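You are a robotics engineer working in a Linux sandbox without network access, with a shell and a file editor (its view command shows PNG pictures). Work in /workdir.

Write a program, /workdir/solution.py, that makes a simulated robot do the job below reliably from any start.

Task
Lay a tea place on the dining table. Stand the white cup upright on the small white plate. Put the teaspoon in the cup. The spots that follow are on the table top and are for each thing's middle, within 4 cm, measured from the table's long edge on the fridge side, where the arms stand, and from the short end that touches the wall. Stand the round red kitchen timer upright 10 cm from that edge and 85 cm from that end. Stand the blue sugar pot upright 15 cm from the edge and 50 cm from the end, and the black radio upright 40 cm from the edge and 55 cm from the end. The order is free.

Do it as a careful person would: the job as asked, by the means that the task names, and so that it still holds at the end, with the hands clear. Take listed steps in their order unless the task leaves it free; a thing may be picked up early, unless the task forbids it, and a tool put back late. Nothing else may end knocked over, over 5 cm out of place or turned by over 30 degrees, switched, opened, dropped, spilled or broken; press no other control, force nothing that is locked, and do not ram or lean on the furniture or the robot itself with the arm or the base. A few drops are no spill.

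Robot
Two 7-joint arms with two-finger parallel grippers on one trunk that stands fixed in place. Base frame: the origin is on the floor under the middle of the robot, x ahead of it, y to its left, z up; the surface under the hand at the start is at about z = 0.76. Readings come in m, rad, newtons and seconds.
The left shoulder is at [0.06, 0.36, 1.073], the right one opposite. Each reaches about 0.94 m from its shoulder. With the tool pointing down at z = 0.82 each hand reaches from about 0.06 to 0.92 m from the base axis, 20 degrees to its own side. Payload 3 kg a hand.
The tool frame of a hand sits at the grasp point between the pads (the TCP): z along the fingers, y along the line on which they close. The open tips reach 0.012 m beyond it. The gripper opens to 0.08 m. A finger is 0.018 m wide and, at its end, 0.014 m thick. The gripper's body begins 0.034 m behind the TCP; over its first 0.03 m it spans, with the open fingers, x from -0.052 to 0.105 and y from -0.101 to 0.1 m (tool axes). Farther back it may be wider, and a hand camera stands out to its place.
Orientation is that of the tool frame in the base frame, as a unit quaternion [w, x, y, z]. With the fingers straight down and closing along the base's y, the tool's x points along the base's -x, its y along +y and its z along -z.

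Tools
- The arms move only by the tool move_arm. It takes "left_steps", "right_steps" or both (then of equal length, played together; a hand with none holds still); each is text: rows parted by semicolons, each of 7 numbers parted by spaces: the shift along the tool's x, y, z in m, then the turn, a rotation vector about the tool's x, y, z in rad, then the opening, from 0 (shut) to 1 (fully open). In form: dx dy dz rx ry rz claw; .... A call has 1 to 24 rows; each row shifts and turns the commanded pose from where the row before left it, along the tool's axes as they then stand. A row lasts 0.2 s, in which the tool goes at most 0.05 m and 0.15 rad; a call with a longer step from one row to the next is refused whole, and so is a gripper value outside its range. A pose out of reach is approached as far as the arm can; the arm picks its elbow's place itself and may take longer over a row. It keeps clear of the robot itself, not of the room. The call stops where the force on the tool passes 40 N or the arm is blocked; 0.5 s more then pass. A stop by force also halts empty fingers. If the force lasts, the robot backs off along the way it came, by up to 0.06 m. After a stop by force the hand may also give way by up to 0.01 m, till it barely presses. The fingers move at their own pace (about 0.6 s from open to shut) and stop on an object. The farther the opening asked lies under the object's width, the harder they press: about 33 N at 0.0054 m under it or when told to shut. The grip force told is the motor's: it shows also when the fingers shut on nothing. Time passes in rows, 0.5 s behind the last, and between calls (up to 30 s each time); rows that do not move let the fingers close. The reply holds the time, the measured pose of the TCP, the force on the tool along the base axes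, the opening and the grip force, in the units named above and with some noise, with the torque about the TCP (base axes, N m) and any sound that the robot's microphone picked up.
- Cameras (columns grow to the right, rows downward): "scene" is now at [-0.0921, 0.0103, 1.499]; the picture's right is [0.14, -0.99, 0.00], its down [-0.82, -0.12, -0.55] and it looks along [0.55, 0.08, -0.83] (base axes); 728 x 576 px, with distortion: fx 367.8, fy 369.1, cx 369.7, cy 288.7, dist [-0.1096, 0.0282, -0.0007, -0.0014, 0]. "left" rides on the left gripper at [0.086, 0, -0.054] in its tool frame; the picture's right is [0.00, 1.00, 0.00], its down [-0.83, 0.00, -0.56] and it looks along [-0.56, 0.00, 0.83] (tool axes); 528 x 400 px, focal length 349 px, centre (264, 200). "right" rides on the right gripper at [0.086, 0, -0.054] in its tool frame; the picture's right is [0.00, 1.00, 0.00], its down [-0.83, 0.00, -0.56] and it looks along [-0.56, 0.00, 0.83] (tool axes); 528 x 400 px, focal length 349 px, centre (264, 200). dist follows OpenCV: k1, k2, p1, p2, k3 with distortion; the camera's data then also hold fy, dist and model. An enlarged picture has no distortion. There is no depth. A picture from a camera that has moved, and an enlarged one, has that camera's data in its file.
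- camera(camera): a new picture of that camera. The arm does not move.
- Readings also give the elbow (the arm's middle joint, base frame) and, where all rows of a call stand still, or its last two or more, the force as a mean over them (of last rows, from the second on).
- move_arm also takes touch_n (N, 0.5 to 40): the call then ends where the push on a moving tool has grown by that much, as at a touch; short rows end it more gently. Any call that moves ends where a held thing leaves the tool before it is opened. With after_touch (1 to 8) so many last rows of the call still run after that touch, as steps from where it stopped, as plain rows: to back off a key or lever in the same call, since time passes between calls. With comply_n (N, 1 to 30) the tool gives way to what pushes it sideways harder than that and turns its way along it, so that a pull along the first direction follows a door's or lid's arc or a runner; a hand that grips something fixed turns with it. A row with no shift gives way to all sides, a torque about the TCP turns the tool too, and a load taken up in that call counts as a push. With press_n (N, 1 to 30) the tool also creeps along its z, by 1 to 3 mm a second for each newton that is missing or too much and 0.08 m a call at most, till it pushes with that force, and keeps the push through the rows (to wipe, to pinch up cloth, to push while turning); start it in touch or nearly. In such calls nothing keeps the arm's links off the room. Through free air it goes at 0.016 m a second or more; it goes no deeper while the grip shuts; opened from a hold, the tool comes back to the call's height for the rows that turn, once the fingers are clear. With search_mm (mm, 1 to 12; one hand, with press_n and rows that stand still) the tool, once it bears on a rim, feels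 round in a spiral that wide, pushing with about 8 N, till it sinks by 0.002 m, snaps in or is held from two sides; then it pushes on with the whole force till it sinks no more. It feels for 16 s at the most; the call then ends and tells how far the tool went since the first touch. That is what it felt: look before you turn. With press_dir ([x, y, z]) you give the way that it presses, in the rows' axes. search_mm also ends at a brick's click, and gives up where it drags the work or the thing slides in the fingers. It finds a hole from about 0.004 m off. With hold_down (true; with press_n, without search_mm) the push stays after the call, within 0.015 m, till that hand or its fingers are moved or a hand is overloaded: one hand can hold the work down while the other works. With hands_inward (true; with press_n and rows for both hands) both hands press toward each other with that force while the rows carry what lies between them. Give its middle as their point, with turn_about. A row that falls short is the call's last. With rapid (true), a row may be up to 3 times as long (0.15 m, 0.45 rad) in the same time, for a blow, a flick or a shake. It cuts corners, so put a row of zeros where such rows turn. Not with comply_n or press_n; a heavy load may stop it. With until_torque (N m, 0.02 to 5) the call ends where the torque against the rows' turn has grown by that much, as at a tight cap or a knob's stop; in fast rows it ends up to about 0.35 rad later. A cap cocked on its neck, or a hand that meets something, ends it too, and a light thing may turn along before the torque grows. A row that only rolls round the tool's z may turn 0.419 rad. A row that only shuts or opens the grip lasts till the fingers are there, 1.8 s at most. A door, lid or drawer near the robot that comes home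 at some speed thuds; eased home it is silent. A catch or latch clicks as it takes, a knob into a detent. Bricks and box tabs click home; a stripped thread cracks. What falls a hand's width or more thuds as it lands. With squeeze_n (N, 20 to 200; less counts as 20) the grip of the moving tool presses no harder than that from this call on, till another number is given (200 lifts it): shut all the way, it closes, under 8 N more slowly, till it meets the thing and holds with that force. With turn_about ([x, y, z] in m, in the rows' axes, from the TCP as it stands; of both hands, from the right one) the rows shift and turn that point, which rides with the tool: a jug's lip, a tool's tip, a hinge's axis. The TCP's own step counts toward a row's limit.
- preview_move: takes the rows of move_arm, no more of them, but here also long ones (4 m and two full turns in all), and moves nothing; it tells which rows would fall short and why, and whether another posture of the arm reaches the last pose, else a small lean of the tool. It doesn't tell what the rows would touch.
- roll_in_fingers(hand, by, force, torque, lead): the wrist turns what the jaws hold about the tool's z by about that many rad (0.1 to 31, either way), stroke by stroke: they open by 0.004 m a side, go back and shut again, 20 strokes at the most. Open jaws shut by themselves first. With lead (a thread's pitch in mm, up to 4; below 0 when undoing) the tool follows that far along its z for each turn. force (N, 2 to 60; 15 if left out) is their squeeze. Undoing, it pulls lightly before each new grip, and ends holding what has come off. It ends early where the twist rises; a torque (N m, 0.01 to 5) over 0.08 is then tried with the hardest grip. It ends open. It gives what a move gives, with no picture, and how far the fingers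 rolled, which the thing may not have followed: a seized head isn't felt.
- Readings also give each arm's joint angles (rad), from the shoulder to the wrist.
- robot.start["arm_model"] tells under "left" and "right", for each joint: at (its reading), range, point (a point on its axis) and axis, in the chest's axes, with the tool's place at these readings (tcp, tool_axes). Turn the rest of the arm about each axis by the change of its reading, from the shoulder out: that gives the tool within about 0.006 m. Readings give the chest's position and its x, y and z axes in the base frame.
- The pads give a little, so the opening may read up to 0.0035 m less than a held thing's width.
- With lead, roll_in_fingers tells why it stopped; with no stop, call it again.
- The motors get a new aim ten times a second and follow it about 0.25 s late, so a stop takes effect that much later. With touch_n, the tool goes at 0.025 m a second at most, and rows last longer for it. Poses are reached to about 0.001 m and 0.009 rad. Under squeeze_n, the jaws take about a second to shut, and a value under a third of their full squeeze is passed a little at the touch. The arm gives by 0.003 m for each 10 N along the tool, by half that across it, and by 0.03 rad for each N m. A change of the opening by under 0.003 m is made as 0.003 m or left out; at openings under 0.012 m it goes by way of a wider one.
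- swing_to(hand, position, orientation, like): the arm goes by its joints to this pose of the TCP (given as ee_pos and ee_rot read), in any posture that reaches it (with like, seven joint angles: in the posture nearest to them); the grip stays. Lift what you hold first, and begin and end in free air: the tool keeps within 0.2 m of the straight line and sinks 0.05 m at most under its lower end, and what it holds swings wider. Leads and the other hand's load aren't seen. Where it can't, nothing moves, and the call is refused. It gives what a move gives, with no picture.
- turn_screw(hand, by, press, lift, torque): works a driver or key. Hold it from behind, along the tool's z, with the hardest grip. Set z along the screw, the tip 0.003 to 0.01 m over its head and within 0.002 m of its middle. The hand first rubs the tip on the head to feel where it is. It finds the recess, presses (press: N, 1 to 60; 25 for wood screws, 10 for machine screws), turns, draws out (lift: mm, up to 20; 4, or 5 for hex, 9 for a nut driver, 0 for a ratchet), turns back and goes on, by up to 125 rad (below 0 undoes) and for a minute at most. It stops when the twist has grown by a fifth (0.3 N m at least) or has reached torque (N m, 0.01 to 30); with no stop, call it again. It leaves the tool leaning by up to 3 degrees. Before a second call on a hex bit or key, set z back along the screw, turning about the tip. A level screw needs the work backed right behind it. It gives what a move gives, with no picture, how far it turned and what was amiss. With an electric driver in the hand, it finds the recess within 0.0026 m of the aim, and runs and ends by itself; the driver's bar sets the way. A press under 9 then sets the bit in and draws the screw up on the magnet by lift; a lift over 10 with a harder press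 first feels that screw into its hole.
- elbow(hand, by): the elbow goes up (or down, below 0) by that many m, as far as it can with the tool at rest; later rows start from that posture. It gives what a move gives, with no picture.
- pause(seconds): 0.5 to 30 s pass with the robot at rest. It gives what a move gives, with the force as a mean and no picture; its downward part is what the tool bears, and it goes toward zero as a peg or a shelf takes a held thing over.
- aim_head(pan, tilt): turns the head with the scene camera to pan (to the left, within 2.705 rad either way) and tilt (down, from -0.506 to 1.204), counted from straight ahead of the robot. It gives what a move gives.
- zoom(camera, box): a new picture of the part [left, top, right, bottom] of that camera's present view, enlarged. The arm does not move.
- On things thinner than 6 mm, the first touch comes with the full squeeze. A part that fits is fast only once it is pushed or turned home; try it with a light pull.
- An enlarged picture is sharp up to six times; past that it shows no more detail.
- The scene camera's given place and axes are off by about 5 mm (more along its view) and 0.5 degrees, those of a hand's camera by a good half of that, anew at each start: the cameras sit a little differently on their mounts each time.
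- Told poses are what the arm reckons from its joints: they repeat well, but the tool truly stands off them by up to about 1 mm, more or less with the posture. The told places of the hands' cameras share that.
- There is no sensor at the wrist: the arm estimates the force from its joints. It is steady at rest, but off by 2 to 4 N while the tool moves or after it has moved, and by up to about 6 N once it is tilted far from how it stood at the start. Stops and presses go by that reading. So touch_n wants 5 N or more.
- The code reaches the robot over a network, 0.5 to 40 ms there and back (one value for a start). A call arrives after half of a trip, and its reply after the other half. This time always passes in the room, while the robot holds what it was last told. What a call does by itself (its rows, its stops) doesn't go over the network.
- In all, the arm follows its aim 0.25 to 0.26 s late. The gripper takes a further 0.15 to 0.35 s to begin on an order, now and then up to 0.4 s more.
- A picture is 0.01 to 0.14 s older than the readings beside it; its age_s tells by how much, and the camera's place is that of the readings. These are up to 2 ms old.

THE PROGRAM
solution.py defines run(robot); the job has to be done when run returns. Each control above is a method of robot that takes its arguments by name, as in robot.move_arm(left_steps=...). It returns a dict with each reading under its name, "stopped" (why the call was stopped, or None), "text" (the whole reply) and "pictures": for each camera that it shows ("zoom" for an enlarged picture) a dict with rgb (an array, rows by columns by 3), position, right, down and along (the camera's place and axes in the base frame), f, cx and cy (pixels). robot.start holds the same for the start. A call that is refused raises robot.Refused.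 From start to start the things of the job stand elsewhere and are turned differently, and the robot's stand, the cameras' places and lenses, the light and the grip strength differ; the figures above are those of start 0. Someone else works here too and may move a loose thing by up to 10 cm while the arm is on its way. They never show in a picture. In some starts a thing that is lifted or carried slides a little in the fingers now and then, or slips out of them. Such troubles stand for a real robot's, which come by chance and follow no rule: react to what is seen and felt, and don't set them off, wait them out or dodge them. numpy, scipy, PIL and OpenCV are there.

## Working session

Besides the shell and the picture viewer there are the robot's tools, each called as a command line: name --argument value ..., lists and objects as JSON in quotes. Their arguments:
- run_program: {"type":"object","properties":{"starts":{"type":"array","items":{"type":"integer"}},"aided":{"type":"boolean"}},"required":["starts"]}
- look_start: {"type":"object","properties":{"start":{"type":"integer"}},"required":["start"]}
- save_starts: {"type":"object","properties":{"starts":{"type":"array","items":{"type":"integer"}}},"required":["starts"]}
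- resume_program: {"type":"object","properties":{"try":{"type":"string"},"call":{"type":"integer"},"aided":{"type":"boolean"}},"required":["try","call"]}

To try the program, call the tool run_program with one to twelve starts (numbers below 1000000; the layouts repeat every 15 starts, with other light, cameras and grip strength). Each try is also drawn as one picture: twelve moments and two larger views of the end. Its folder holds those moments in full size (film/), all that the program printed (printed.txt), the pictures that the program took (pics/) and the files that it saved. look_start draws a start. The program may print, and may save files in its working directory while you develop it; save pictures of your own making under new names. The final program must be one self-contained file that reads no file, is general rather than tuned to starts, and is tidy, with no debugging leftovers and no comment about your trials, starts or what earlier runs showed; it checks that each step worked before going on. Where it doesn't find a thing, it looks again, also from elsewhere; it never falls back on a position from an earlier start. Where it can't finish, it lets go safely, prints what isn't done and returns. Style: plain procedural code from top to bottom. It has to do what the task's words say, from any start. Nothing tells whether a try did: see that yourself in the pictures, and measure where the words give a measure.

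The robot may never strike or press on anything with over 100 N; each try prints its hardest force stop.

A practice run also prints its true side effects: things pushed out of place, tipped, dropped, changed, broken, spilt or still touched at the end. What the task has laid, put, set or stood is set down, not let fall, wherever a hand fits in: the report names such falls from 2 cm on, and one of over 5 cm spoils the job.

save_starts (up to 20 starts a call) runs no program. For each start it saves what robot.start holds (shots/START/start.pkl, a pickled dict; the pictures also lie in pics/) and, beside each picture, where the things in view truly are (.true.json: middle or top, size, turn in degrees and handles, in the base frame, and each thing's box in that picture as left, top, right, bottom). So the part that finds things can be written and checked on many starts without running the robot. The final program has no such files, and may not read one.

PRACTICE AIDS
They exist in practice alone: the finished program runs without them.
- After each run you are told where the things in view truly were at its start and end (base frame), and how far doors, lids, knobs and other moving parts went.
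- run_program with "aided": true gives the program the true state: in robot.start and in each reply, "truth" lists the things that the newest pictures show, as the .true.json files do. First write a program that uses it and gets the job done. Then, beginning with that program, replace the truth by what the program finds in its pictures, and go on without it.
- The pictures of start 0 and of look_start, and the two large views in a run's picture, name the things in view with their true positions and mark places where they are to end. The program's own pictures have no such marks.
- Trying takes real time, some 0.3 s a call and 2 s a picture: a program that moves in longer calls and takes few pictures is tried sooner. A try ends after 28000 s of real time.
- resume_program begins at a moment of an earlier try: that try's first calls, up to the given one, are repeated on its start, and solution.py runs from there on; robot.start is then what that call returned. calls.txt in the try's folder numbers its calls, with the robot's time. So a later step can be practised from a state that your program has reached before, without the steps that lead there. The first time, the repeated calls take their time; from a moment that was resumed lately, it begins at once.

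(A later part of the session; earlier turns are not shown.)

run_program --starts '[3,4,5,6,7,8]' --aided true

```text
start 3: the program ran to its end; ended at 141 s after 145 calls; force stops 0; side effects: pressed on shopping bag peg with the arm or base; picture: runs/006_start3/film.png
truly, at the start (base frame, m): tea cup middle [0.467, -0.288, 0.795], turned -48.0 degrees; dessert plate middle [0.374, -0.05, 0.772], turned 162.0 degrees; teaspoon middle [0.54, -0.01, 0.764], turned -65.0 degrees; kitchen timer middle [0.528, 0.283, 0.777], turned -179.0 degrees; dining table top [0.665, -0.255, 0.76], turned 90.0 degrees; sugar pot middle [0.374, 0.298, 0.803], turned 17.0 degrees; radio middle [0.865, -0.209, 0.856], turned 3.0 degrees; dial middle [0.528, 0.283, 0.808], turned to 0.0 degrees (shut 0.0, open 355.0); recipe file middle [0.45, 0.47, 0.915], turned 98.0 degrees
truly, at the end (base frame, m): tea cup middle [0.388, -0.065, 0.8], turned -48.0 degrees; dessert plate middle [0.374, -0.051, 0.772], turned 162.0 degrees; teaspoon middle [0.472, 0.037, 0.764], turned -56.0 degrees; kitchen timer middle [0.38, -0.19, 0.777], turned -89.0 degrees; dining table top [0.665, -0.255, 0.76], turned 90.0 degrees; sugar pot middle [0.374, 0.298, 0.803], turned 17.0 degrees; radio middle [0.865, -0.209, 0.856], turned 3.0 degrees; dial middle [0.38, -0.19, 0.808], turned to 0.0 degrees (shut 0.0, open 355.0); recipe file middle [0.45, 0.469, 0.915], turned 97.0 degrees
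truly, parts that move: dial turns from 0 (shut) to 355 (open) degrees: 0 at the start, 0 to 0 on the way, 0 at the end
mmanded pose is now the measured 
spoon left cost 1.48 [ 0.517  0.04   0.774 -1.134  0.    -0.2  ] [ 0.355 -0.027  0.89  -0.873  0.     0.971] rise 0.025
   95.6 TRAVEL FAILED [0.4301, 0.3448, 1.2143] [1.9, -0.1, -2.2] 0.03 0.1 [1.117, -0.89, -0.698, 2.243, -0.534, 1.637, 0.464] stopped in row 3 (left hand): the arm was blocked; the commanded pose is now the measured 
spoon left cost 1.48 [ 0.517  0.04   0.774 -1.134  0.    -0.2  ] [ 0.355 -0.027  0.89  -0.873  0.     0.971] rise 0.025
   98.7 TRAVEL FAILED [0.4307, 0.3439, 1.2136] [1.7, 0.0, -1.9] 0.03 0.0 [1.058, -0.853, -0.67, 2.251, -0.499, 1.606, 0.421] stopped in row 3 (left hand): the arm was blocked; the commanded pose is now the measured 
spoon left cost 1.48 [ 0.517  0.04   0.774 -1.134  0.    -0.2  ] [ 0.355 -0.027  0.89  -0.873  0.     0.971] rise 0.025
   107.4 gripped [0.5172, 0.04, 0.7737] [1.3, -1.2, -0.6] 0.0111 21.6 [2.714, -0.927, -2.227, 2.149, -1.288, 0.546, 0.269] 
   108.4 lifted ([0.539, -0.01, 0.788], -66.0, 1, [0.783, 0.792]) [0.5164, 0.0397, 0.7982] [1.1, -0.1, -1.5] 0.0111 22.1 [2.635, -0.93, -2.124, 2.171, -1.281, 0.627, 0.25] 
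   111.4 LOST carry [0.4772, 0.03, 0.9276] [1.2, -0.3, -2.1] 0.0108 22.3 [2.847, -1.265, -1.651, 1.676, -1.04, 2.005, 0.438] stopped in row 13 (left hand): the arm was blocked; the commanded pose is now the measured
([0.495, 0.005, 0.882], -55.0, 45, [0.829, 0.934])
PARK fallback
spoon left cost 1.30 [ 0.441  0.083  0.774 -0.977  0.    -0.2  ] [ 0.358 -0.025  0.89  -0.977  0.     0.971] rise 0.025
   122.6 TRAVEL FAILED [0.4357, 0.1115, 0.9017] [1.9, -0.7, 0.5] 0.0297 0.1 [2.084, -1.356, -1.532, 2.519, -1.494, 1.314, 0.565] stopped in row 8 (left hand): the arm was blocked; the commanded pose is now the measured 
PARK fallback
spoon left cost 1.30 [ 0.441  0.083  0.774 -0.977  0.    -0.2  ] [ 0.358 -0.025  0.89  -0.977  0.     0.971] rise 0.025
   129.7 TRAVEL FAILED [0.4375, 0.1015, 0.8862] [1.6, -0.5, -4.6] 0.0297 0.0 [2.096, -1.342, -1.593, 2.522, -1.557, 1.216, 0.541] stopped in row 4 (left hand): the arm was blocked (forearm on something outside); the comm
PARK fallback
spoon left cost 1.30 [ 0.441  0.083  0.774 -0.977  0.    -0.2  ] [ 0.358 -0.025  0.89  -0.977  0.     0.971] rise 0.025
   134.8 TRAVEL FAILED [0.4333, 0.1014, 0.8815] [2.3, -0.4, -3.4] 0.0297 0.1 [2.094, -1.323, -1.609, 2.532, -1.557, 1.19, 0.539] stopped in row 3 (left hand): the arm was blocked (forearm on something outside); the comm
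PARK fallback
left: ['spoon', 'pot', 'radio']

start 4: the program ran to its end; ended at 162 s after 140 calls; force stops 0; side effects: none; picture: runs/006_start4/film.png
truly, at the start (base frame, m): tea cup middle [0.461, -0.273, 0.795], turned -102.0 degrees; dessert plate middle [0.39, -0.047, 0.772], turned 177.0 degrees; teaspoon middle [0.57, 0.249, 0.764], turned 152.0 degrees; kitchen timer middle [0.439, 0.178, 0.777], turned 34.0 degrees; dining table top [0.665, -0.255, 0.76], turned 90.0 degrees; sugar pot middle [0.416, 0.333, 0.803], turned 177.0 degrees; radio middle [0.875, -0.099, 0.856], turned 48.0 degrees; dial middle [0.439, 0.178, 0.808], turned to 0.0 degrees (shut 0.0, open 355.0); recipe file middle [0.45, 0.47, 0.915], turned 98.0 degrees
truly, at the end (base frame, m): tea cup middle [0.387, -0.066, 0.8], turned -102.0 degrees; dessert plate middle [0.39, -0.048, 0.772], turned 178.0 degrees; teaspoon middle [0.403, -0.059, 0.826], turned 136.0 degrees; kitchen timer middle [0.38, -0.19, 0.777], turned 19.0 degrees; dining table top [0.665, -0.255, 0.76], turned 90.0 degrees; sugar pot middle [0.435, 0.159, 0.803], turned 174.0 degrees; radio middle [0.68, 0.108, 0.856], turned 63.0 degrees; recipe file middle [0.45, 0.47, 0.915], turned 98.0 degrees
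truly, parts that move: dial turns from 0 (shut) to 355 (open) degrees: 0 at the start, 0 to 0.1 on the way, 0.1 at the end
.4132, -0.0674, 0.8916] [1.0, 0.3, -0.2] 0.0105 33.6 [0.724, 0.298, -0.007, 2.267, -1.763, -0.019, 1.735] 
   108.5 left ([0.403, -0.059, 0.826], 136.0, 55, [0.766, 0.886]) [0.3813, -0.0381, 0.9582] [1.2, -0.1, -0.4] 0.0295 0.0 [0.693, 0.0, 0.042, 2.573, -1.082, -0.007, 1.07] 
pot right cost 0.07 [0.448 0.277 0.824 0.524 0.    0.   ] [0.462 0.104 0.824 0.524 0.    0.   ] rise 0.025
   123.2 gripped [0.448, 0.2769, 0.8242] [0.0, -0.4, 1.0] 0.0047 33.6 [0.665, 1.004, 0.515, 1.283, -0.513, 0.981, 0.733] 
   124.1 lifted ([0.42, 0.331, 0.825], 174.0, 2, [0.778, 0.871]) [0.4483, 0.2765, 0.8487] [-0.4, -1.3, -4.8] 0.0047 34.5 [0.675, 0.967, 0.513, 1.271, -0.504, 1.04, 0.738] 
   126.1 over ([0.435, 0.158, 0.826], 174.0, 1, [0.781, 0.87]) ([0.39, -0.048, 0.772], 178.0, 0, [0.76, 0.784]) ([0.387, -0.066, 0.8], -102.0, 1, [0.764, 0.835]) [0.4632, 0.1036, 0.8482] [-0.3, -1.1, -3.6] 0.0047 34.3 [0.302, 0.6, 0.574, 1.955, -0.473, 0.721, 0.632] 
   128.9 down ([0.435, 0.158, 0.803], 174.0, 1, [0.76, 0.847]) [0.4637, 0.1035, 0.8254] [0.2, -1.4, -2.1] 0.0047 34.3 [0.325, 0.644, 0.541, 1.95, -0.499, 0.679, 0.648] stopped in row 7 (right hand): the force on the tool changed by as much as was asked; the 
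   131.6 left ([0.435, 0.159, 0.803], 174.0, 0, [0.76, 0.845]) [0.4628, 0.1039, 0.9053] [-0.2, -1.3, 1.1] 0.0398 0.1 [0.271, 0.492, 0.623, 1.955, -0.384, 0.815, 0.579] 
radio right cost 1.35 [ 0.875 -0.099  0.946  0.838 -0.15  -0.3  ] [ 0.68   0.11   0.946  1.1   -0.15  -0.3  ] rise 0.025
   145.6 gripped [0.8752, -0.0983, 0.9459] [-0.9, -1.6, 1.2] 0.0118 34.0 [0.182, 1.073, 0.26, 0.829, -0.23, 0.934, -0.48] 
   147.3 lifted ([0.875, -0.099, 0.881], 48.0, 1, [0.784, 0.978]) [0.8746, -0.0979, 0.9709] [-0.7, -2.6, -9.6] 0.0118 34.4 [0.187, 1.042, 0.257, 0.822, -0.232, 0.967, -0.476] 
   150.4 over ([0.68, 0.108, 0.881], 63.0, 0, [0.784, 0.978]) ([0.39, -0.048, 0.772], 178.0, 0, [0.76, 0.784]) ([0.387, -0.066, 0.8], -102.0, 1, [0.764, 0.835]) [0.6795, 0.1086, 0.9706] [-0.6, -3.3, -10.7] 0.0118 33.5 [0.354, 0.689, 0.372, 1.473, -0.342, 0.702, -0.295] 
   153.9 down ([0.68, 0.108, 0.856], 63.0, 0, [0.76, 0.952]) [0.6796, 0.109, 0.946] [-0.3, -3.2, -8.1] 0.0118 34.2 [0.363, 0.719, 0.354, 1.491, -0.356, 0.648, -0.272] stopped in row 6 (right hand): the force on the tool changed by as much as was asked; the 
   156.7 left ([0.68, 0.108, 0.856], 63.0, 0, [0.76, 0.952]) [0.6588, 0.0939, 1.0218] [-1.6, -1.2, -0.9] 0.0398 0.0 [0.319, 0.546, 0.4, 1.574, -0.298, 0.738, -0.298] 
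left: []

start 5: the program ran to its end; ended at 162 s after 147 calls; force stops 0; side effects: none; picture: runs/006_start5/film.png
truly, at the start (base frame, m): tea cup middle [0.655, -0.281, 0.795], turned -12.0 degrees; dessert plate middle [0.419, 0.018, 0.772], turned -82.0 degrees; teaspoon middle [0.493, 0.206, 0.764], turned 162.0 degrees; kitchen timer middle [0.65, 0.353, 0.777], turned -137.0 degrees; dining table top [0.715, -0.205, 0.76], turned 90.0 degrees; sugar pot middle [0.437, 0.329, 0.803], turned -83.0 degrees; radio middle [0.815, -0.329, 0.856], turned -105.0 degrees; recipe file middle [0.5, 0.52, 0.915], turned 98.0 degrees; dial middle [0.65, 0.353, 0.808], turned to 0.0 degrees (shut 0.0, open 355.0); radio volume knob middle [0.751, -0.365, 0.816], turned to 0.0 degrees (shut 0.0, open 270.0); radio tuning knob middle [0.739, -0.41, 0.816], turned to 0.0 degrees (shut 0.0, open 270.0)
truly, at the end (base frame, m): tea cup middle [0.439, 0.014, 0.8], turned -13.0 degrees; dessert plate middle [0.42, 0.018, 0.772], turned -82.0 degrees; teaspoon middle [0.431, 0.004, 0.826], turned 131.0 degrees; kitchen timer middle [0.43, -0.139, 0.777], turned -137.0 degrees; dining table top [0.715, -0.205, 0.76], turned 90.0 degrees; sugar pot middle [0.479, 0.205, 0.803], turned -78.0 degrees; radio middle [0.731, 0.159, 0.856], turned -75.0 degrees; recipe file middle [0.5, 0.52, 0.915], turned 98.0 degrees
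truly, parts that move: dial turns from 0 (shut) to 355 (open) degrees: 0 at the start, 0 to 0.1 on the way, 0.1 at the end; radio volume knob turns from 0 (shut) to 270 (open) degrees: 0 at the start, 0 to 0 on the way, 0 at the end; radio tuning knob turns from 0 (shut) to 270 (open) degrees: 0 at the start, 0 to 0 on the way, 0 at the end
, -0.0047, 0.8925] [-0.4, -0.3, 0.7] 0.0105 31.3 [1.117, 0.257, -0.182, 2.311, 2.005, -0.016, -1.892] 
   112.3 left ([0.431, 0.004, 0.826], 131.0, 56, [0.766, 0.887]) [0.4104, 0.0287, 0.9588] [0.8, -0.7, 0.9] 0.0294 0.0 [0.997, -0.065, -0.054, 2.667, 1.08, -0.066, -0.99] 
pot right cost 0.06 [0.469 0.273 0.824 0.524 0.    0.   ] [0.512 0.154 0.824 0.524 0.    0.   ] rise 0.025
   125.5 gripped [0.4691, 0.2723, 0.8236] [-0.6, 1.8, 4.0] 0.0048 31.0 [1.018, 0.953, -0.031, 1.244, 0.047, 0.942, 0.447] 
   126.5 lifted ([0.435, 0.323, 0.825], -78.0, 3, [0.779, 0.872]) [0.4691, 0.2728, 0.8485] [0.4, 0.6, -3.6] 0.0048 30.8 [1.031, 0.918, -0.047, 1.237, 0.024, 0.993, 0.464] 
   128.4 over ([0.478, 0.204, 0.826], -78.0, 1, [0.782, 0.871]) ([0.42, 0.018, 0.772], -82.0, 0, [0.76, 0.784]) ([0.439, 0.014, 0.8], -13.0, 1, [0.764, 0.836]) [0.5121, 0.1535, 0.8484] [-0.2, -1.0, -4.5] 0.0048 31.1 [0.915, 0.688, -0.077, 1.66, 0.075, 0.796, 0.281] 
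   131.2 down ([0.478, 0.205, 0.804], -78.0, 1, [0.759, 0.848]) [0.5126, 0.1544, 0.8255] [-2.1, -0.7, -1.1] 0.0048 31.2 [0.911, 0.731, -0.072, 1.648, 0.075, 0.764, 0.281] stopped in row 7 (right hand): the force on the tool changed by as much as was asked; the 
   133.9 left ([0.479, 0.205, 0.803], -78.0, 0, [0.76, 0.845]) [0.5123, 0.1539, 0.9053] [-2.1, -0.9, -0.3] 0.0399 0.1 [0.911, 0.597, -0.073, 1.651, 0.058, 0.895, 0.291] 
radio right cost 1.30 [ 0.815 -0.329  0.946  1.309 -0.45  -0.15 ] [ 0.73   0.16   0.946  1.833 -0.45  -0.15 ] rise 0.025
   146.2 gripped [0.8144, -0.3284, 0.9459] [-2.6, 0.1, -0.1] 0.0118 30.4 [0.408, 0.639, -0.4, 1.7, 0.55, 0.41, -1.663] 
   147.1 lifted ([0.816, -0.33, 0.881], -105.0, 1, [0.783, 0.978]) [0.8153, -0.3293, 0.9707] [0.9, -0.7, -10.4] 0.0118 30.9 [0.428, 0.604, -0.431, 1.691, 0.506, 0.459, -1.628] 
   151.8 over ([0.732, 0.159, 0.878], -75.0, 1, [0.779, 0.976]) ([0.42, 0.018, 0.772], -82.0, 0, [0.76, 0.784]) ([0.439, 0.014, 0.8], -13.0, 1, [0.764, 0.836]) [0.7305, 0.1595, 0.9677] [-0.9, -0.8, -12.0] 0.0118 30.6 [0.89, 0.911, -0.347, 1.152, 0.335, 0.656, -1.353] 
   155.0 down ([0.731, 0.16, 0.856], -75.0, 0, [0.76, 0.952]) [0.73, 0.1596, 0.9458] [-2.9, -0.1, -7.8] 0.0118 31.0 [0.873, 0.934, -0.319, 1.159, 0.344, 0.623, -1.361] stopped in row 7 (right hand): the force on the tool changed by as much as was asked; the 
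   157.6 left ([0.731, 0.159, 0.856], -75.0, 0, [0.76, 0.952]) [0.6999, 0.1393, 1.0174] [0.3, -0.3, -1.1] 0.0397 0.1 [0.925, 0.703, -0.344, 1.377, 0.298, 0.635, -1.354] 
left: []

start 6: the program ran to its end; ended at 184 s after 164 calls; force stops 0; side effects: none; picture: runs/006_start6/film.png
truly, at the start (base frame, m): tea cup middle [0.59, -0.349, 0.795], turned 135.0 degrees; dessert plate middle [0.489, 0.003, 0.772], turned -91.0 degrees; teaspoon middle [0.641, 0.382, 0.764], turned -118.0 degrees; kitchen timer middle [0.731, 0.401, 0.777], turned 0.0 degrees; dining table top [0.715, -0.205, 0.76], turned 90.0 degrees; sugar pot middle [0.432, 0.22, 0.803], turned -4.0 degrees; radio middle [0.774, -0.136, 0.856], turned 111.0 degrees; recipe file middle [0.5, 0.52, 0.915], turned 98.0 degrees; dial middle [0.731, 0.401, 0.808], turned to 0.0 degrees (shut 0.0, open 355.0); radio tuning knob middle [0.786, -0.026, 0.816], turned to 0.0 degrees (shut 0.0, open 270.0)
truly, at the end (base frame, m): tea cup middle [0.475, 0.018, 0.799], turned 135.0 degrees; dessert plate middle [0.489, 0.003, 0.772], turned -91.0 degrees; teaspoon middle [0.476, 0.016, 0.826], turned -42.0 degrees; kitchen timer middle [0.431, -0.14, 0.777], turned 0.0 degrees; dining table top [0.715, -0.205, 0.76], turned 90.0 degrees; sugar pot middle [0.473, 0.206, 0.803], turned -12.0 degrees; radio middle [0.729, 0.161, 0.856], turned 126.0 degrees; recipe file middle [0.5, 0.52, 0.915], turned 98.0 degrees
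truly, parts that move: dial turns from 0 (shut) to 355 (open) degrees: 0 at the start, 0 to 0 on the way, 0 at the end; radio tuning knob turns from 0 (shut) to 270 (open) degrees: 0 at the start, 0 to 0 on the way, 0 at the end; radio volume knob turns from 0 (shut) to 270 (open) degrees: 0 at the start, 0 to 0 on the way, 0 at the end
-1.0, -0.7, -8.8] 0.0115 37.8 [0.798, 0.927, -0.208, 1.136, 0.22, 0.646, -1.632] stopped in row 7 (right hand): the force on the tool changed by as much as was asked; the 
   123.9 left ([0.729, 0.161, 0.856], 126.0, 0, [0.76, 0.952]) [0.7013, 0.14, 1.0175] [-1.5, 0.6, -0.1] 0.0397 0.1 [0.827, 0.696, -0.218, 1.351, 0.187, 0.66, -1.628] 
spoon left cost 2.49 [ 0.655  0.408  0.772 -2.059  0.     0.   ] [ 0.668 -0.12   0.772 -0.75   0.     0.   ] rise 0.135
   137.8 gripped [0.6551, 0.4076, 0.7722] [-0.5, -0.6, 3.6] 0.0091 38.6 [0.346, 0.696, -0.408, 1.99, 0.511, 0.555, -2.482] 
   140.9 lifted ([0.641, 0.383, 0.898], -118.0, 0, [0.894, 0.902]) [0.6553, 0.4088, 0.9068] [0.1, -0.8, -1.5] 0.0091 37.8 [0.454, 0.419, -0.559, 2.03, 0.319, 0.773, -2.358] 
   147.7 over ([0.69, -0.139, 0.899], -43.0, 0, [0.895, 0.903]) ([0.489, 0.003, 0.772], -91.0, 0, [0.76, 0.784]) ([0.475, 0.018, 0.799], 135.0, 0, [0.764, 0.835]) [0.6684, -0.1188, 0.9075] [-0.4, 0.1, -1.0] 0.0091 37.8 [0.918, 0.972, -0.431, 1.061, 0.38, 1.178, -0.236] 
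   151.9 down ([0.689, -0.14, 0.764], -43.0, 0, [0.76, 0.767]) [0.6675, -0.1198, 0.7723] [-0.2, -0.9, 0.5] 0.009 37.7 [0.895, 1.196, -0.396, 1.004, 0.433, 1.016, -0.246] stopped in row 7 (left hand): the force on the tool changed by as much as was asked; the c
   154.3 left ([0.689, -0.14, 0.764], -43.0, 0, [0.76, 0.767]) [0.6675, -0.1199, 0.8514] [0.3, -0.6, -0.5] 0.0301 0.0 [0.913, 1.047, -0.41, 1.068, 0.396, 1.098, -0.241] 
spoon left cost 1.26 [ 0.66  -0.113  0.774 -0.75   0.    -0.2  ] [ 0.47   0.021  0.876 -0.75   0.     0.971] rise 0.025
   166.9 gripped [0.6598, -0.113, 0.7739] [-1.1, -0.3, -0.6] 0.0096 38.2 [0.955, 1.044, -0.372, 1.354, 0.534, 0.637, -0.367] 
   167.9 lifted ([0.689, -0.139, 0.788], -43.0, 0, [0.784, 0.791]) [0.6599, -0.1119, 0.7978] [-0.9, -0.6, -1.0] 0.0096 38.0 [0.963, 0.991, -0.382, 1.382, 0.52, 0.66, -0.361] 
   172.1 over ([0.475, 0.018, 0.926], -43.0, 67, [0.86, 0.993]) ([0.489, 0.003, 0.772], -91.0, 0, [0.76, 0.784]) ([0.475, 0.018, 0.799], 135.0, 0, [0.764, 0.835]) [0.4701, 0.0218, 0.9671] [-0.4, -0.4, 3.4] 0.0096 38.4 [1.03, 0.778, -0.463, 1.304, 0.154, 2.086, -0.223] 
   176.3 down ([0.474, 0.017, 0.835], -43.0, 67, [0.769, 0.902]) [0.4699, 0.021, 0.8763] [-0.8, 0.7, 3.7] 0.0096 38.3 [1.025, 0.904, -0.447, 1.335, 0.195, 1.941, -0.229] 
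   179.2 left ([0.476, 0.016, 0.826], -42.0, 55, [0.766, 0.885]) [0.5174, -0.0235, 0.9214] [-0.7, -0.5, 2.8] 0.0296 0.1 [0.82, 1.274, -0.37, 0.48, 0.232, 2.384, -0.152] 
left: []

start 7: the program ran to its end; ended at 163 s after 141 calls; force stops 0; side effects: none; picture: runs/006_start7/film.png
truly, at the start (base frame, m): tea cup middle [0.462, -0.326, 0.795], turned 118.0 degrees; dessert plate middle [0.556, 0.016, 0.772], turned 91.0 degrees; teaspoon middle [0.625, 0.314, 0.764], turned 40.0 degrees; kitchen timer middle [0.771, 0.426, 0.777], turned 65.0 degrees; dining table top [0.715, -0.205, 0.76], turned 90.0 degrees; sugar pot middle [0.434, 0.266, 0.803], turned -152.0 degrees; radio middle [0.803, -0.088, 0.856], turned 108.0 degrees; recipe file middle [0.5, 0.52, 0.915], turned 98.0 degrees; dial middle [0.771, 0.426, 0.808], turned to 0.0 degrees (shut 0.0, open 355.0); radio tuning knob middle [0.821, 0.021, 0.816], turned to 0.0 degrees (shut 0.0, open 270.0)
truly, at the end (base frame, m): tea cup middle [0.543, 0.03, 0.799], turned 133.0 degrees; dessert plate middle [0.556, 0.016, 0.772], turned 91.0 degrees; teaspoon middle [0.542, 0.005, 0.825], turned 40.0 degrees; kitchen timer middle [0.43, -0.14, 0.777], turned 64.0 degrees; dining table top [0.715, -0.205, 0.76], turned 90.0 degrees; sugar pot middle [0.475, 0.209, 0.803], turned -156.0 degrees; radio middle [0.73, 0.159, 0.856], turned 123.0 degrees; recipe file middle [0.5, 0.52, 0.915], turned 98.0 degrees
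truly, parts that move: dial turns from 0 (shut) to 355 (open) degrees: 0 at the start, 0 to 0.1 on the way, 0.1 at the end; radio tuning knob turns from 0 (shut) to 270 (open) degrees: 0 at the start, 0 to 0 on the way, 0 at the end
98, 0.0022, 0.8681] [0.8, -2.7, 0.7] 0.009 39.0 [0.449, 0.7, -0.058, 1.677, 0.871, 1.438, -2.484] 
   104.6 left ([0.542, 0.005, 0.825], 40.0, 54, [0.765, 0.885]) [0.5903, 0.0442, 0.9123] [-0.2, -3.6, 0.9] 0.0299 0.1 [0.387, 0.728, -0.112, 1.506, 0.826, 1.613, -2.445] 
pot right cost 0.01 [0.378 0.299 0.824 1.047 0.    0.   ] [0.424 0.242 0.824 1.047 0.    0.   ] rise 0.025
   122.6 gripped [0.3776, 0.2995, 0.8244] [0.5, -0.1, 1.4] 0.0048 39.5 [0.944, 0.892, 0.237, 1.384, -0.251, 0.894, 0.204] 
   123.7 lifted ([0.428, 0.263, 0.825], -156.0, 2, [0.779, 0.872]) [0.3775, 0.2978, 0.8487] [0.0, -1.1, -4.0] 0.0048 38.8 [0.922, 0.848, 0.26, 1.398, -0.223, 0.927, 0.188] 
   124.9 over ([0.474, 0.208, 0.827], -156.0, 1, [0.782, 0.871]) ([0.556, 0.016, 0.772], 91.0, 0, [0.76, 0.784]) ([0.543, 0.03, 0.799], 133.0, 0, [0.764, 0.834]) [0.4228, 0.2421, 0.8493] [0.4, -1.7, -3.6] 0.0048 39.5 [0.824, 0.757, 0.248, 1.557, -0.227, 0.855, 0.11] 
   127.8 down ([0.475, 0.208, 0.803], -156.0, 0, [0.76, 0.846]) [0.424, 0.243, 0.8243] [-0.4, -0.7, -1.4] 0.0048 39.0 [0.841, 0.803, 0.229, 1.543, -0.25, 0.822, 0.127] stopped in row 7 (right hand): the force on the tool changed by as much as was asked; the 
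   130.7 left ([0.475, 0.209, 0.803], -156.0, 0, [0.76, 0.845]) [0.4233, 0.2423, 0.9044] [-0.6, -1.2, 0.9] 0.0398 0.0 [0.81, 0.674, 0.269, 1.548, -0.204, 0.949, 0.096] 
radio right cost 1.05 [ 0.803 -0.088  0.946  1.885 -0.45   0.   ] [ 0.73   0.16   0.946  2.147 -0.45   0.   ] rise 0.025
   146.4 gripped [0.8027, -0.0875, 0.9451] [-1.3, -0.9, 0.5] 0.0117 38.6 [0.377, 0.7, -0.028, 1.525, -0.007, 0.464, -1.522] 
   148.2 lifted ([0.804, -0.088, 0.884], 108.0, 0, [0.787, 0.98]) [0.8031, -0.0878, 0.973] [-0.4, -2.2, -11.3] 0.0117 38.6 [0.37, 0.661, -0.021, 1.515, -0.007, 0.517, -1.524] 
   151.0 over ([0.731, 0.161, 0.881], 123.0, 0, [0.784, 0.978]) ([0.556, 0.016, 0.772], 91.0, 0, [0.76, 0.784]) ([0.543, 0.03, 0.799], 133.0, 0, [0.764, 0.834]) [0.7304, 0.16, 0.9707] [-0.2, -1.2, -10.8] 0.0117 39.3 [0.649, 0.885, 0.023, 1.129, -0.082, 0.679, -1.433] 
   154.0 down ([0.73, 0.159, 0.856], 123.0, 0, [0.76, 0.952]) [0.7297, 0.1597, 0.9452] [-0.9, -0.2, -8.7] 0.0117 39.0 [0.648, 0.913, 0.024, 1.148, -0.091, 0.632, -1.428] stopped in row 7 (right hand): the force on the tool changed by as much as was asked; the 
   157.7 left ([0.73, 0.159, 0.856], 123.0, 0, [0.76, 0.952]) [0.7001, 0.1397, 1.0151] [-0.6, -1.2, -1.1] 0.0397 0.1 [0.641, 0.684, 0.037, 1.363, -0.099, 0.646, -1.419] 
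left: []

start 8: the program ran to its end; ended at 219 s after 205 calls; force stops 0; side effects: none; picture: runs/006_start8/film.png
truly, at the start (base frame, m): tea cup middle [0.483, -0.339, 0.795], turned -127.0 degrees; dessert plate middle [0.637, -0.016, 0.772], turned -93.0 degrees; teaspoon middle [0.61, 0.239, 0.764], turned 90.0 degrees; kitchen timer middle [0.71, 0.365, 0.777], turned -135.0 degrees; dining table top [0.765, -0.155, 0.76], turned 90.0 degrees; sugar pot middle [0.488, 0.279, 0.803], turned 50.0 degrees; radio middle [0.768, -0.229, 0.856], turned -170.0 degrees; dial middle [0.71, 0.365, 0.808], turned to 0.0 degrees (shut 0.0, open 355.0); recipe file middle [0.55, 0.57, 0.915], turned 98.0 degrees; radio tuning knob middle [0.662, -0.196, 0.816], turned to 0.0 degrees (shut 0.0, open 270.0); radio volume knob middle [0.708, -0.187, 0.816], turned to 0.0 degrees (shut 0.0, open 270.0)
truly, at the end (base frame, m): tea cup middle [0.625, -0.031, 0.8], turned -127.0 degrees; dessert plate middle [0.636, -0.016, 0.772], turned -92.0 degrees; teaspoon middle [0.651, -0.025, 0.826], turned 146.0 degrees; kitchen timer middle [0.48, -0.091, 0.777], turned -135.0 degrees; dining table top [0.765, -0.155, 0.76], turned 90.0 degrees; sugar pot middle [0.525, 0.263, 0.803], turned 46.0 degrees; radio middle [0.768, -0.228, 0.856], turned -170.0 degrees; recipe file middle [0.55, 0.57, 0.915], turned 98.0 degrees
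truly, parts that move: dial turns from 0 (shut) to 355 (open) degrees: 0 at the start, 0 to 0 on the way, 0 at the end; radio tuning knob turns from 0 (shut) to 270 (open) degrees: 0 at the start, 0 to 0 on the way, 0 at the end; radio volume knob turns from 0 (shut) to 270 (open) degrees: 0 at the start, 0 to 0 on the way, 0 at the end
0.62] stopped in row 2 (right hand): the force on the tool changed by as much as was asked; the 
([0.768, -0.229, 0.856], -170.0, 0, [0.76, 0.952])
radio right cost 2.52 [ 0.768 -0.229  0.946  0.175  0.9    0.   ] [ 0.78   0.21   0.946 -0.873  0.9    0.   ] rise 0.025
   155.8 TOUCHED near [0.7693, -0.233, 0.951] [-1.0, -2.4, 2.9] 0.0399 0.1 [0.351, 0.899, -0.607, 1.262, 1.295, 1.63, -0.623] stopped in row 2 (right hand): the force on the tool changed by as much as was asked; the 
([0.768, -0.229, 0.856], -170.0, 0, [0.76, 0.952])
radio right cost 2.52 [ 0.768 -0.229  0.946  0.175  0.9    0.   ] [ 0.78   0.21   0.946 -0.873  0.9    0.   ] rise 0.025
   167.1 TOUCHED near [0.77, -0.2347, 0.9508] [0.8, -3.1, 1.7] 0.0399 0.0 [0.353, 0.906, -0.616, 1.255, 1.299, 1.637, -0.63] stopped in row 2 (right hand): the force on the tool changed by as much as was asked; the 
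([0.768, -0.229, 0.856], -170.0, 0, [0.76, 0.952])
radio right cost 2.52 [ 0.768 -0.229  0.946  0.175  0.9    0.   ] [ 0.78   0.21   0.946 -0.873  0.9    0.   ] rise 0.025
   178.2 TOUCHED near [0.7686, -0.2341, 0.9509] [0.4, -1.8, 1.8] 0.0399 0.0 [0.368, 0.895, -0.627, 1.276, 1.3, 1.627, -0.634] stopped in row 2 (right hand): the force on the tool changed by as much as was asked; the 
([0.768, -0.228, 0.856], -170.0, 0, [0.76, 0.952])
radio right cost 2.52 [ 0.768 -0.228  0.946  0.175  0.9    0.   ] [ 0.78   0.21   0.946 -0.873  0.9    0.   ] rise 0.025
   190.1 TOUCHED near [0.7686, -0.2329, 0.951] [-0.1, -1.8, 0.9] 0.0399 0.0 [0.387, 0.911, -0.663, 1.271, 1.33, 1.648, -0.628] stopped in row 2 (right hand): the force on the tool changed by as much as was asked; the 
([0.768, -0.228, 0.856], -170.0, 0, [0.76, 0.952])
radio right cost 2.52 [ 0.768 -0.228  0.946  0.175  0.9    0.   ] [ 0.78   0.21   0.946 -0.873  0.9    0.   ] rise 0.025
   202.6 TOUCHED near [0.7691, -0.2346, 0.9508] [-0.5, -1.1, 1.5] 0.0399 0.1 [0.386, 0.916, -0.67, 1.265, 1.337, 1.655, -0.635] stopped in row 2 (right hand): the force on the tool changed by as much as was asked; the 
([0.768, -0.228, 0.856], -170.0, 0, [0.76, 0.952])
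radio right cost 2.52 [ 0.768 -0.228  0.946  0.175  0.9    0.   ] [ 0.78   0.21   0.946 -0.873  0.9    0.   ] rise 0.025
   214.2 TOUCHED near [0.7692, -0.2334, 0.9509] [0.6, -2.4, 1.4] 0.0399 0.0 [0.387, 0.911, -0.665, 1.269, 1.33, 1.646, -0.63] stopped in row 2 (right hand): the force on the tool changed by as much as was asked; the 
([0.768, -0.228, 0.856], -170.0, 0, [0.76, 0.952])
left: ['radio']
```

```bash
cd /workdir; cut -c1-330 runs/006_start3/printed.txt; echo; cut -c1-300 runs/006_start8/printed.txt | tail -32 | head -16
```

```text
cup left cost 0.02 [ 0.454 -0.274  0.808 -0.838  0.     0.   ] [ 0.374 -0.05   0.813 -0.838  0.     0.   ] rise 0.045
   43.8 gripped [0.454, -0.2729, 0.8074] [0.2, 0.2, -0.6] 0.0635 21.9 [0.871, 0.965, 0.201, 1.286, -0.213, 0.908, 0.281] 
   45.2 lifted ([0.468, -0.288, 0.841], -48.0, 0, [0.805, 0.876]) [0.4546, -0.2736, 0.853] [1.0, -0.8, -2.7] 0.0635 22.4 [0.864, 0.89, 0.213, 1.299, -0.202, 0.972, 0.276] 
   47.8 over ([0.387, -0.064, 0.841], -48.0, 0, [0.806, 0.876]) ([0.374, -0.05, 0.772], 162.0, 0, [0.76, 0.784]) ([0.387, -0.064, 0.841], -48.0, 0, [0.806, 0.876]) [0.3735, -0.0492, 0.8531] [1.7, -0.7, -3.7] 0.0635 21.5 [0.651, 0.29, 0.253, 2.346, -0.15, 0.518, 0.187] 
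   51.0 down ([0.388, -0.065, 0.8], -48.0, 1, [0.764, 0.836]) [0.3745, -0.0502, 0.8119] [1.8, -0.9, -2.4] 0.0632 22.3 [0.679, 0.396, 0.215, 2.332, -0.208, 0.424, 0.229] stopped in row 7 (left hand): the force on the tool changed by as much as was asked; the c
   53.6 left ([0.388, -0.065, 0.8], -48.0, 1, [0.764, 0.836]) [0.3742, -0.0504, 0.8919] [1.2, -1.2, -1.7] 0.0799 0.0 [0.628, 0.204, 0.284, 2.337, -0.099, 0.614, 0.15] 
timer left cost 0.96 [ 0.528  0.283  0.792 -2.618  0.     0.   ] [ 0.38  -0.19   0.792 -1.047  0.     0.   ] rise 0.025
   68.0 gripped [0.5281, 0.2826, 0.7919] [3.0, -0.8, -1.2] 0.0613 22.0 [0.543, 0.389, -0.319, 2.454, 0.368, 0.333, -2.721] 
   69.1 lifted ([0.528, 0.283, 0.802], -179.0, 1, [0.785, 0.82]) [0.5274, 0.2831, 0.8168] [2.1, -0.1, -2.8] 0.0613 22.0 [0.578, 0.318, -0.37, 2.468, 0.297, 0.398, -2.669] 
   75.8 over ([0.38, -0.19, 0.802], -89.0, 0, [0.784, 0.819]) ([0.374, -0.051, 0.772], 162.0, 0, [0.76, 0.784]) ([0.388, -0.065, 0.8], -48.0, 1, [0.764, 0.836]) [0.3801, -0.1904, 0.8164] [1.7, -0.3, -3.1] 0.0613 22.7 [1.525, 0.712, -0.513, 1.843, 0.506, 0.726, -0.319] 
   78.6 down ([0.381, -0.19, 0.777], -89.0, 0, [0.76, 0.795]) [0.3804, -0.1906, 0.7921] [1.9, 0.5, -1.4] 0.0613 21.9 [1.518, 0.761, -0.496, 1.84, 0.55, 0.674, -0.347] stopped in row 7 (left hand): the force on the tool changed by as much as was asked; the c
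   81.1 left ([0.38, -0.19, 0.777], -89.0, 0, [0.76, 0.794]) [0.3794, -0.189, 0.8722] [1.7, -1.0, -1.5] 0.0799 0.1 [1.569, 0.597, -0.565, 1.878, 0.438, 0.782, -0.283] 
spoon left cost 1.48 [ 0.517  0.04   0.774 -1.134  0.    -0.2  ] [ 0.355 -0.027  0.89  -0.873  0.     0.971] rise 0.025
   86.6 TRAVEL FAILED [0.4277, 0.3457, 1.2203] [3.0, -1.1, -1.8] 0.03 0.0 [1.115, -0.897, -0.688, 2.236, -0.534, 1.649, 0.473] stopped in row 3 (left hand): the arm was blocked; the commanded pose is now the measured 
spoon left cost 1.48 [ 0.517  0.04   0.774 -1.134  0.    -0.2  ] [ 0.355 -0.027  0.89  -0.873  0.     0.971] rise 0.025
   88.8 TRAVEL FAILED [0.4302, 0.344, 1.2143] [1.0, 0.9, -0.7] 0.03 0.1 [1.121, -0.894, -0.696, 2.246, -0.541, 1.634, 0.466] stopped in row 3 (left hand): the arm was blocked; the commanded pose is now the measured 
spoon left cost 1.48 [ 0.517  0.04   0.774 -1.134  0.    -0.2  ] [ 0.355 -0.027  0.89  -0.873  0.     0.971] rise 0.025
   91.1 TRAVEL FAILED [0.4307, 0.3427, 1.2119] [1.4, -1.4, 0.4] 0.03 0.0 [1.121, -0.892, -0.7, 2.25, -0.538, 1.628, 0.461] stopped in row 4 (left hand): the arm was blocked; the commanded pose is now the measured 
spoon left cost 1.48 [ 0.517  0.04   0.774 -1.134  0.    -0.2  ] [ 0.355 -0.027  0.89  -0.873  0.     0.971] rise 0.025
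   93.3 TRAVEL FAILED [0.428, 0.3486, 1.2208] [0.9, -0.6, -0.7] 0.03 0.0 [1.107, -0.897, -0.689, 2.234, -0.531, 1.649, 0.468] stopped in row 3 (left hand): the arm was blocked; the commanded pose is now the measured 
spoon left cost 1.48 [ 0.517  0.04   0.774 -1.134  0.    -0.2  ] [ 0.355 -0.027  0.89  -0.873  0.     0.971] rise 0.025
   95.6 TRAVEL FAILED [0.4301, 0.3448, 1.2143] [1.9, -0.1, -2.2] 0.03 0.1 [1.117, -0.89, -0.698, 2.243, -0.534, 1.637, 0.464] stopped in row 3 (left hand): the arm was blocked; the commanded pose is now the measured 
spoon left cost 1.48 [ 0.517  0.04   0.774 -1.134  0.    -0.2  ] [ 0.355 -0.027  0.89  -0.873  0.     0.971] rise 0.025
   98.7 TRAVEL FAILED [0.4307, 0.3439, 1.2136] [1.7, 0.0, -1.9] 0.03 0.0 [1.058, -0.853, -0.67, 2.251, -0.499, 1.606, 0.421] stopped in row 3 (left hand): the arm was blocked; the commanded pose is now the measured 
spoon left cost 1.48 [ 0.517  0.04   0.774 -1.134  0.    -0.2  ] [ 0.355 -0.027  0.89  -0.873  0.     0.971] rise 0.025
   107.4 gripped [0.5172, 0.04, 0.7737] [1.3, -1.2, -0.6] 0.0111 21.6 [2.714, -0.927, -2.227, 2.149, -1.288, 0.546, 0.269] 
   108.4 lifted ([0.539, -0.01, 0.788], -66.0, 1, [0.783, 0.792]) [0.5164, 0.0397, 0.7982] [1.1, -0.1, -1.5] 0.0111 22.1 [2.635, -0.93, -2.124, 2.171, -1.281, 0.627, 0.25] 
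   111.4 LOST carry [0.4772, 0.03, 0.9276] [1.2, -0.3, -2.1] 0.0108 22.3 [2.847, -1.265, -1.651, 1.676, -1.04, 2.005, 0.438] stopped in row 13 (left hand): the arm was blocked; the commanded pose is now the measured
([0.495, 0.005, 0.882], -55.0, 45, [0.829, 0.934])
PARK fallback
spoon left cost 1.30 [ 0.441  0.083  0.774 -0.977  0.    -0.2  ] [ 0.358 -0.025  0.89  -0.977  0.     0.971] rise 0.025
   122.6 TRAVEL FAILED [0.4357, 0.1115, 0.9017] [1.9, -0.7, 0.5] 0.0297 0.1 [2.084, -1.356, -1.532, 2.519, -1.494, 1.314, 0.565] stopped in row 8 (left hand): the arm was blocked; the commanded pose is now the measured 
PARK fallback
spoon left cost 1.30 [ 0.441  0.083  0.774 -0.977  0.    -0.2  ] [ 0.358 -0.025  0.89  -0.977  0.     0.971] rise 0.025
   129.7 TRAVEL FAILED [0.4375, 0.1015, 0.8862] [1.6, -0.5, -4.6] 0.0297 0.0 [2.096, -1.342, -1.593, 2.522, -1.557, 1.216, 0.541] stopped in row 4 (left hand): the arm was blocked (forearm on something outside); the comm
PARK fallback
spoon left cost 1.30 [ 0.441  0.083  0.774 -0.977  0.    -0.2  ] [ 0.358 -0.025  0.89  -0.977  0.     0.971] rise 0.025
   134.8 TRAVEL FAILED [0.4333, 0.1014, 0.8815] [2.3, -0.4, -3.4] 0.0297 0.1 [2.094, -1.323, -1.609, 2.532, -1.557, 1.19, 0.539] stopped in row 3 (left hand): the arm was blocked (forearm on something outside); the comm
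PARK fallback
left: ['spoon', 'pot', 'radio']

   103.5 left ([0.651, -0.025, 0.826], 146.0, 54, [0.766, 0.885]) [0.6255, -0.0085, 0.9565] [0.7, -1.4, -1.0] 0.0297 0.1 [0.908, 0.387, -0.297, 2.11, 0.351, 0.096, -0.197] 
pot left cost 0.01 [0.488 0.344 0.824 0.    0.    0.   ] [0.53  0.325 0.824 0.    0.    0.   ] rise 0.025
   113.9 gripped [0.4877, 0.3431, 0.8241] [0.7, -1.3, 1.1] 0.0072 38.8 [0.955, 0.291, -0.81, 2.602, 0.611, 0.393, -0.398] 
   114.8 lifted ([0.483, 0.282, 0.825], 45.0, 3, [0.778, 0.872]) [0.4879, 0.3443, 0.8489] [-0.4, -0.4, -5.0] 0.0069 38.6 [1.14, 0.227, -1.021, 2.621, 0.412, 0.44, -0.25] 
   115.8 over ([0.525, 0.263, 0.827], 45.0, 1, [0.783, 0.871]) ([0.636, -0.016, 0.772], -92.0, 0, [0.76, 0.784]) ([0.625, -0.031, 0.8], -127.0, 1, [0.764, 0.835]) [0.5298, 0.3252, 0.8492] [-0.3, -0.7, -3.8] 0.0069 38.6 [1.011, 0.325, -0.873, 2.471, 0.545, 0.517, -0.323] 
   118.4 down ([0.525, 0.262, 0.804], 45.0, 2, [0.759, 0.85]) [0.5294, 0.3249, 0.8272] [-0.1, -1.2, -3.5] 0.0069 38.8 [0.951, 0.389, -0.792, 2.457, 0.618, 0.485, -0.361] stopped in row 7 (left hand): the force on the tool changed by as much as was asked; the c
   121.0 left ([0.525, 0.263, 0.803], 46.0, 0, [0.76, 0.845]) [0.5297, 0.3236, 0.9069] [0.2, -1.5, -1.6] 0.0399 0.0 [1.199, 0.117, -1.107, 2.487, 0.182, 0.613, -0.051] 
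radio right cost 2.52 [ 0.768 -0.229  0.946  0.175  0.9    0.   ] [ 0.78   0.21   0.946 -0.873  0.9    0.   ] rise 0.025
   131.7 TOUCHED near [0.7692, -0.2342, 0.951] [-1.2, -2.4, 2.0] 0.0399 0.1 [0.319, 0.883, -0.552, 1.26, 1.25, 1.609, -0.623] stopped in row 2 (right hand): the force on the tool changed by as much as was asked; the 
([0.768, -0.229, 0.856], -170.0, 0, [0.76, 0.952])
radio right cost 2.52 [ 0.768 -0.229  0.946  0.175  0.9    0.   ] [ 0.78   0.21   0.946 -0.873  0.9    0.   ] rise 0.025
   144.1 TOUCHED near [0.7686, -0.2343, 0.9509] [0.0, -2.4, 2.3] 0.0399 0.1 [0.339, 0.887, -0.581, 1.271, 1.274, 1.616, -0.62] stopped in row 2 (right hand): the force on the tool changed by as much as was asked; the 
([0.768, -0.229, 0.856], -170.0, 0, [0.76, 0.952])
radio right cost 2.52 [ 0.768 -0.229  0.946  0.175  0.9    0.   ] [ 0.78   0.21   0.946 -0.873  0.9    0.   ] rise 0.025
   155.8 TOUCHED near [0.7693, -0.233, 0.951] [-1.0, -2.4, 2.9] 0.0399 0.1 [0.351, 0.899, -0.607, 1.262, 1.295, 1.63, -0.623] stopped in row 2 (right hand): the force on the tool changed by as much as was asked; the 
([0.768, -0.229, 0.856], -170.0, 0, [0.76, 0.952])
```

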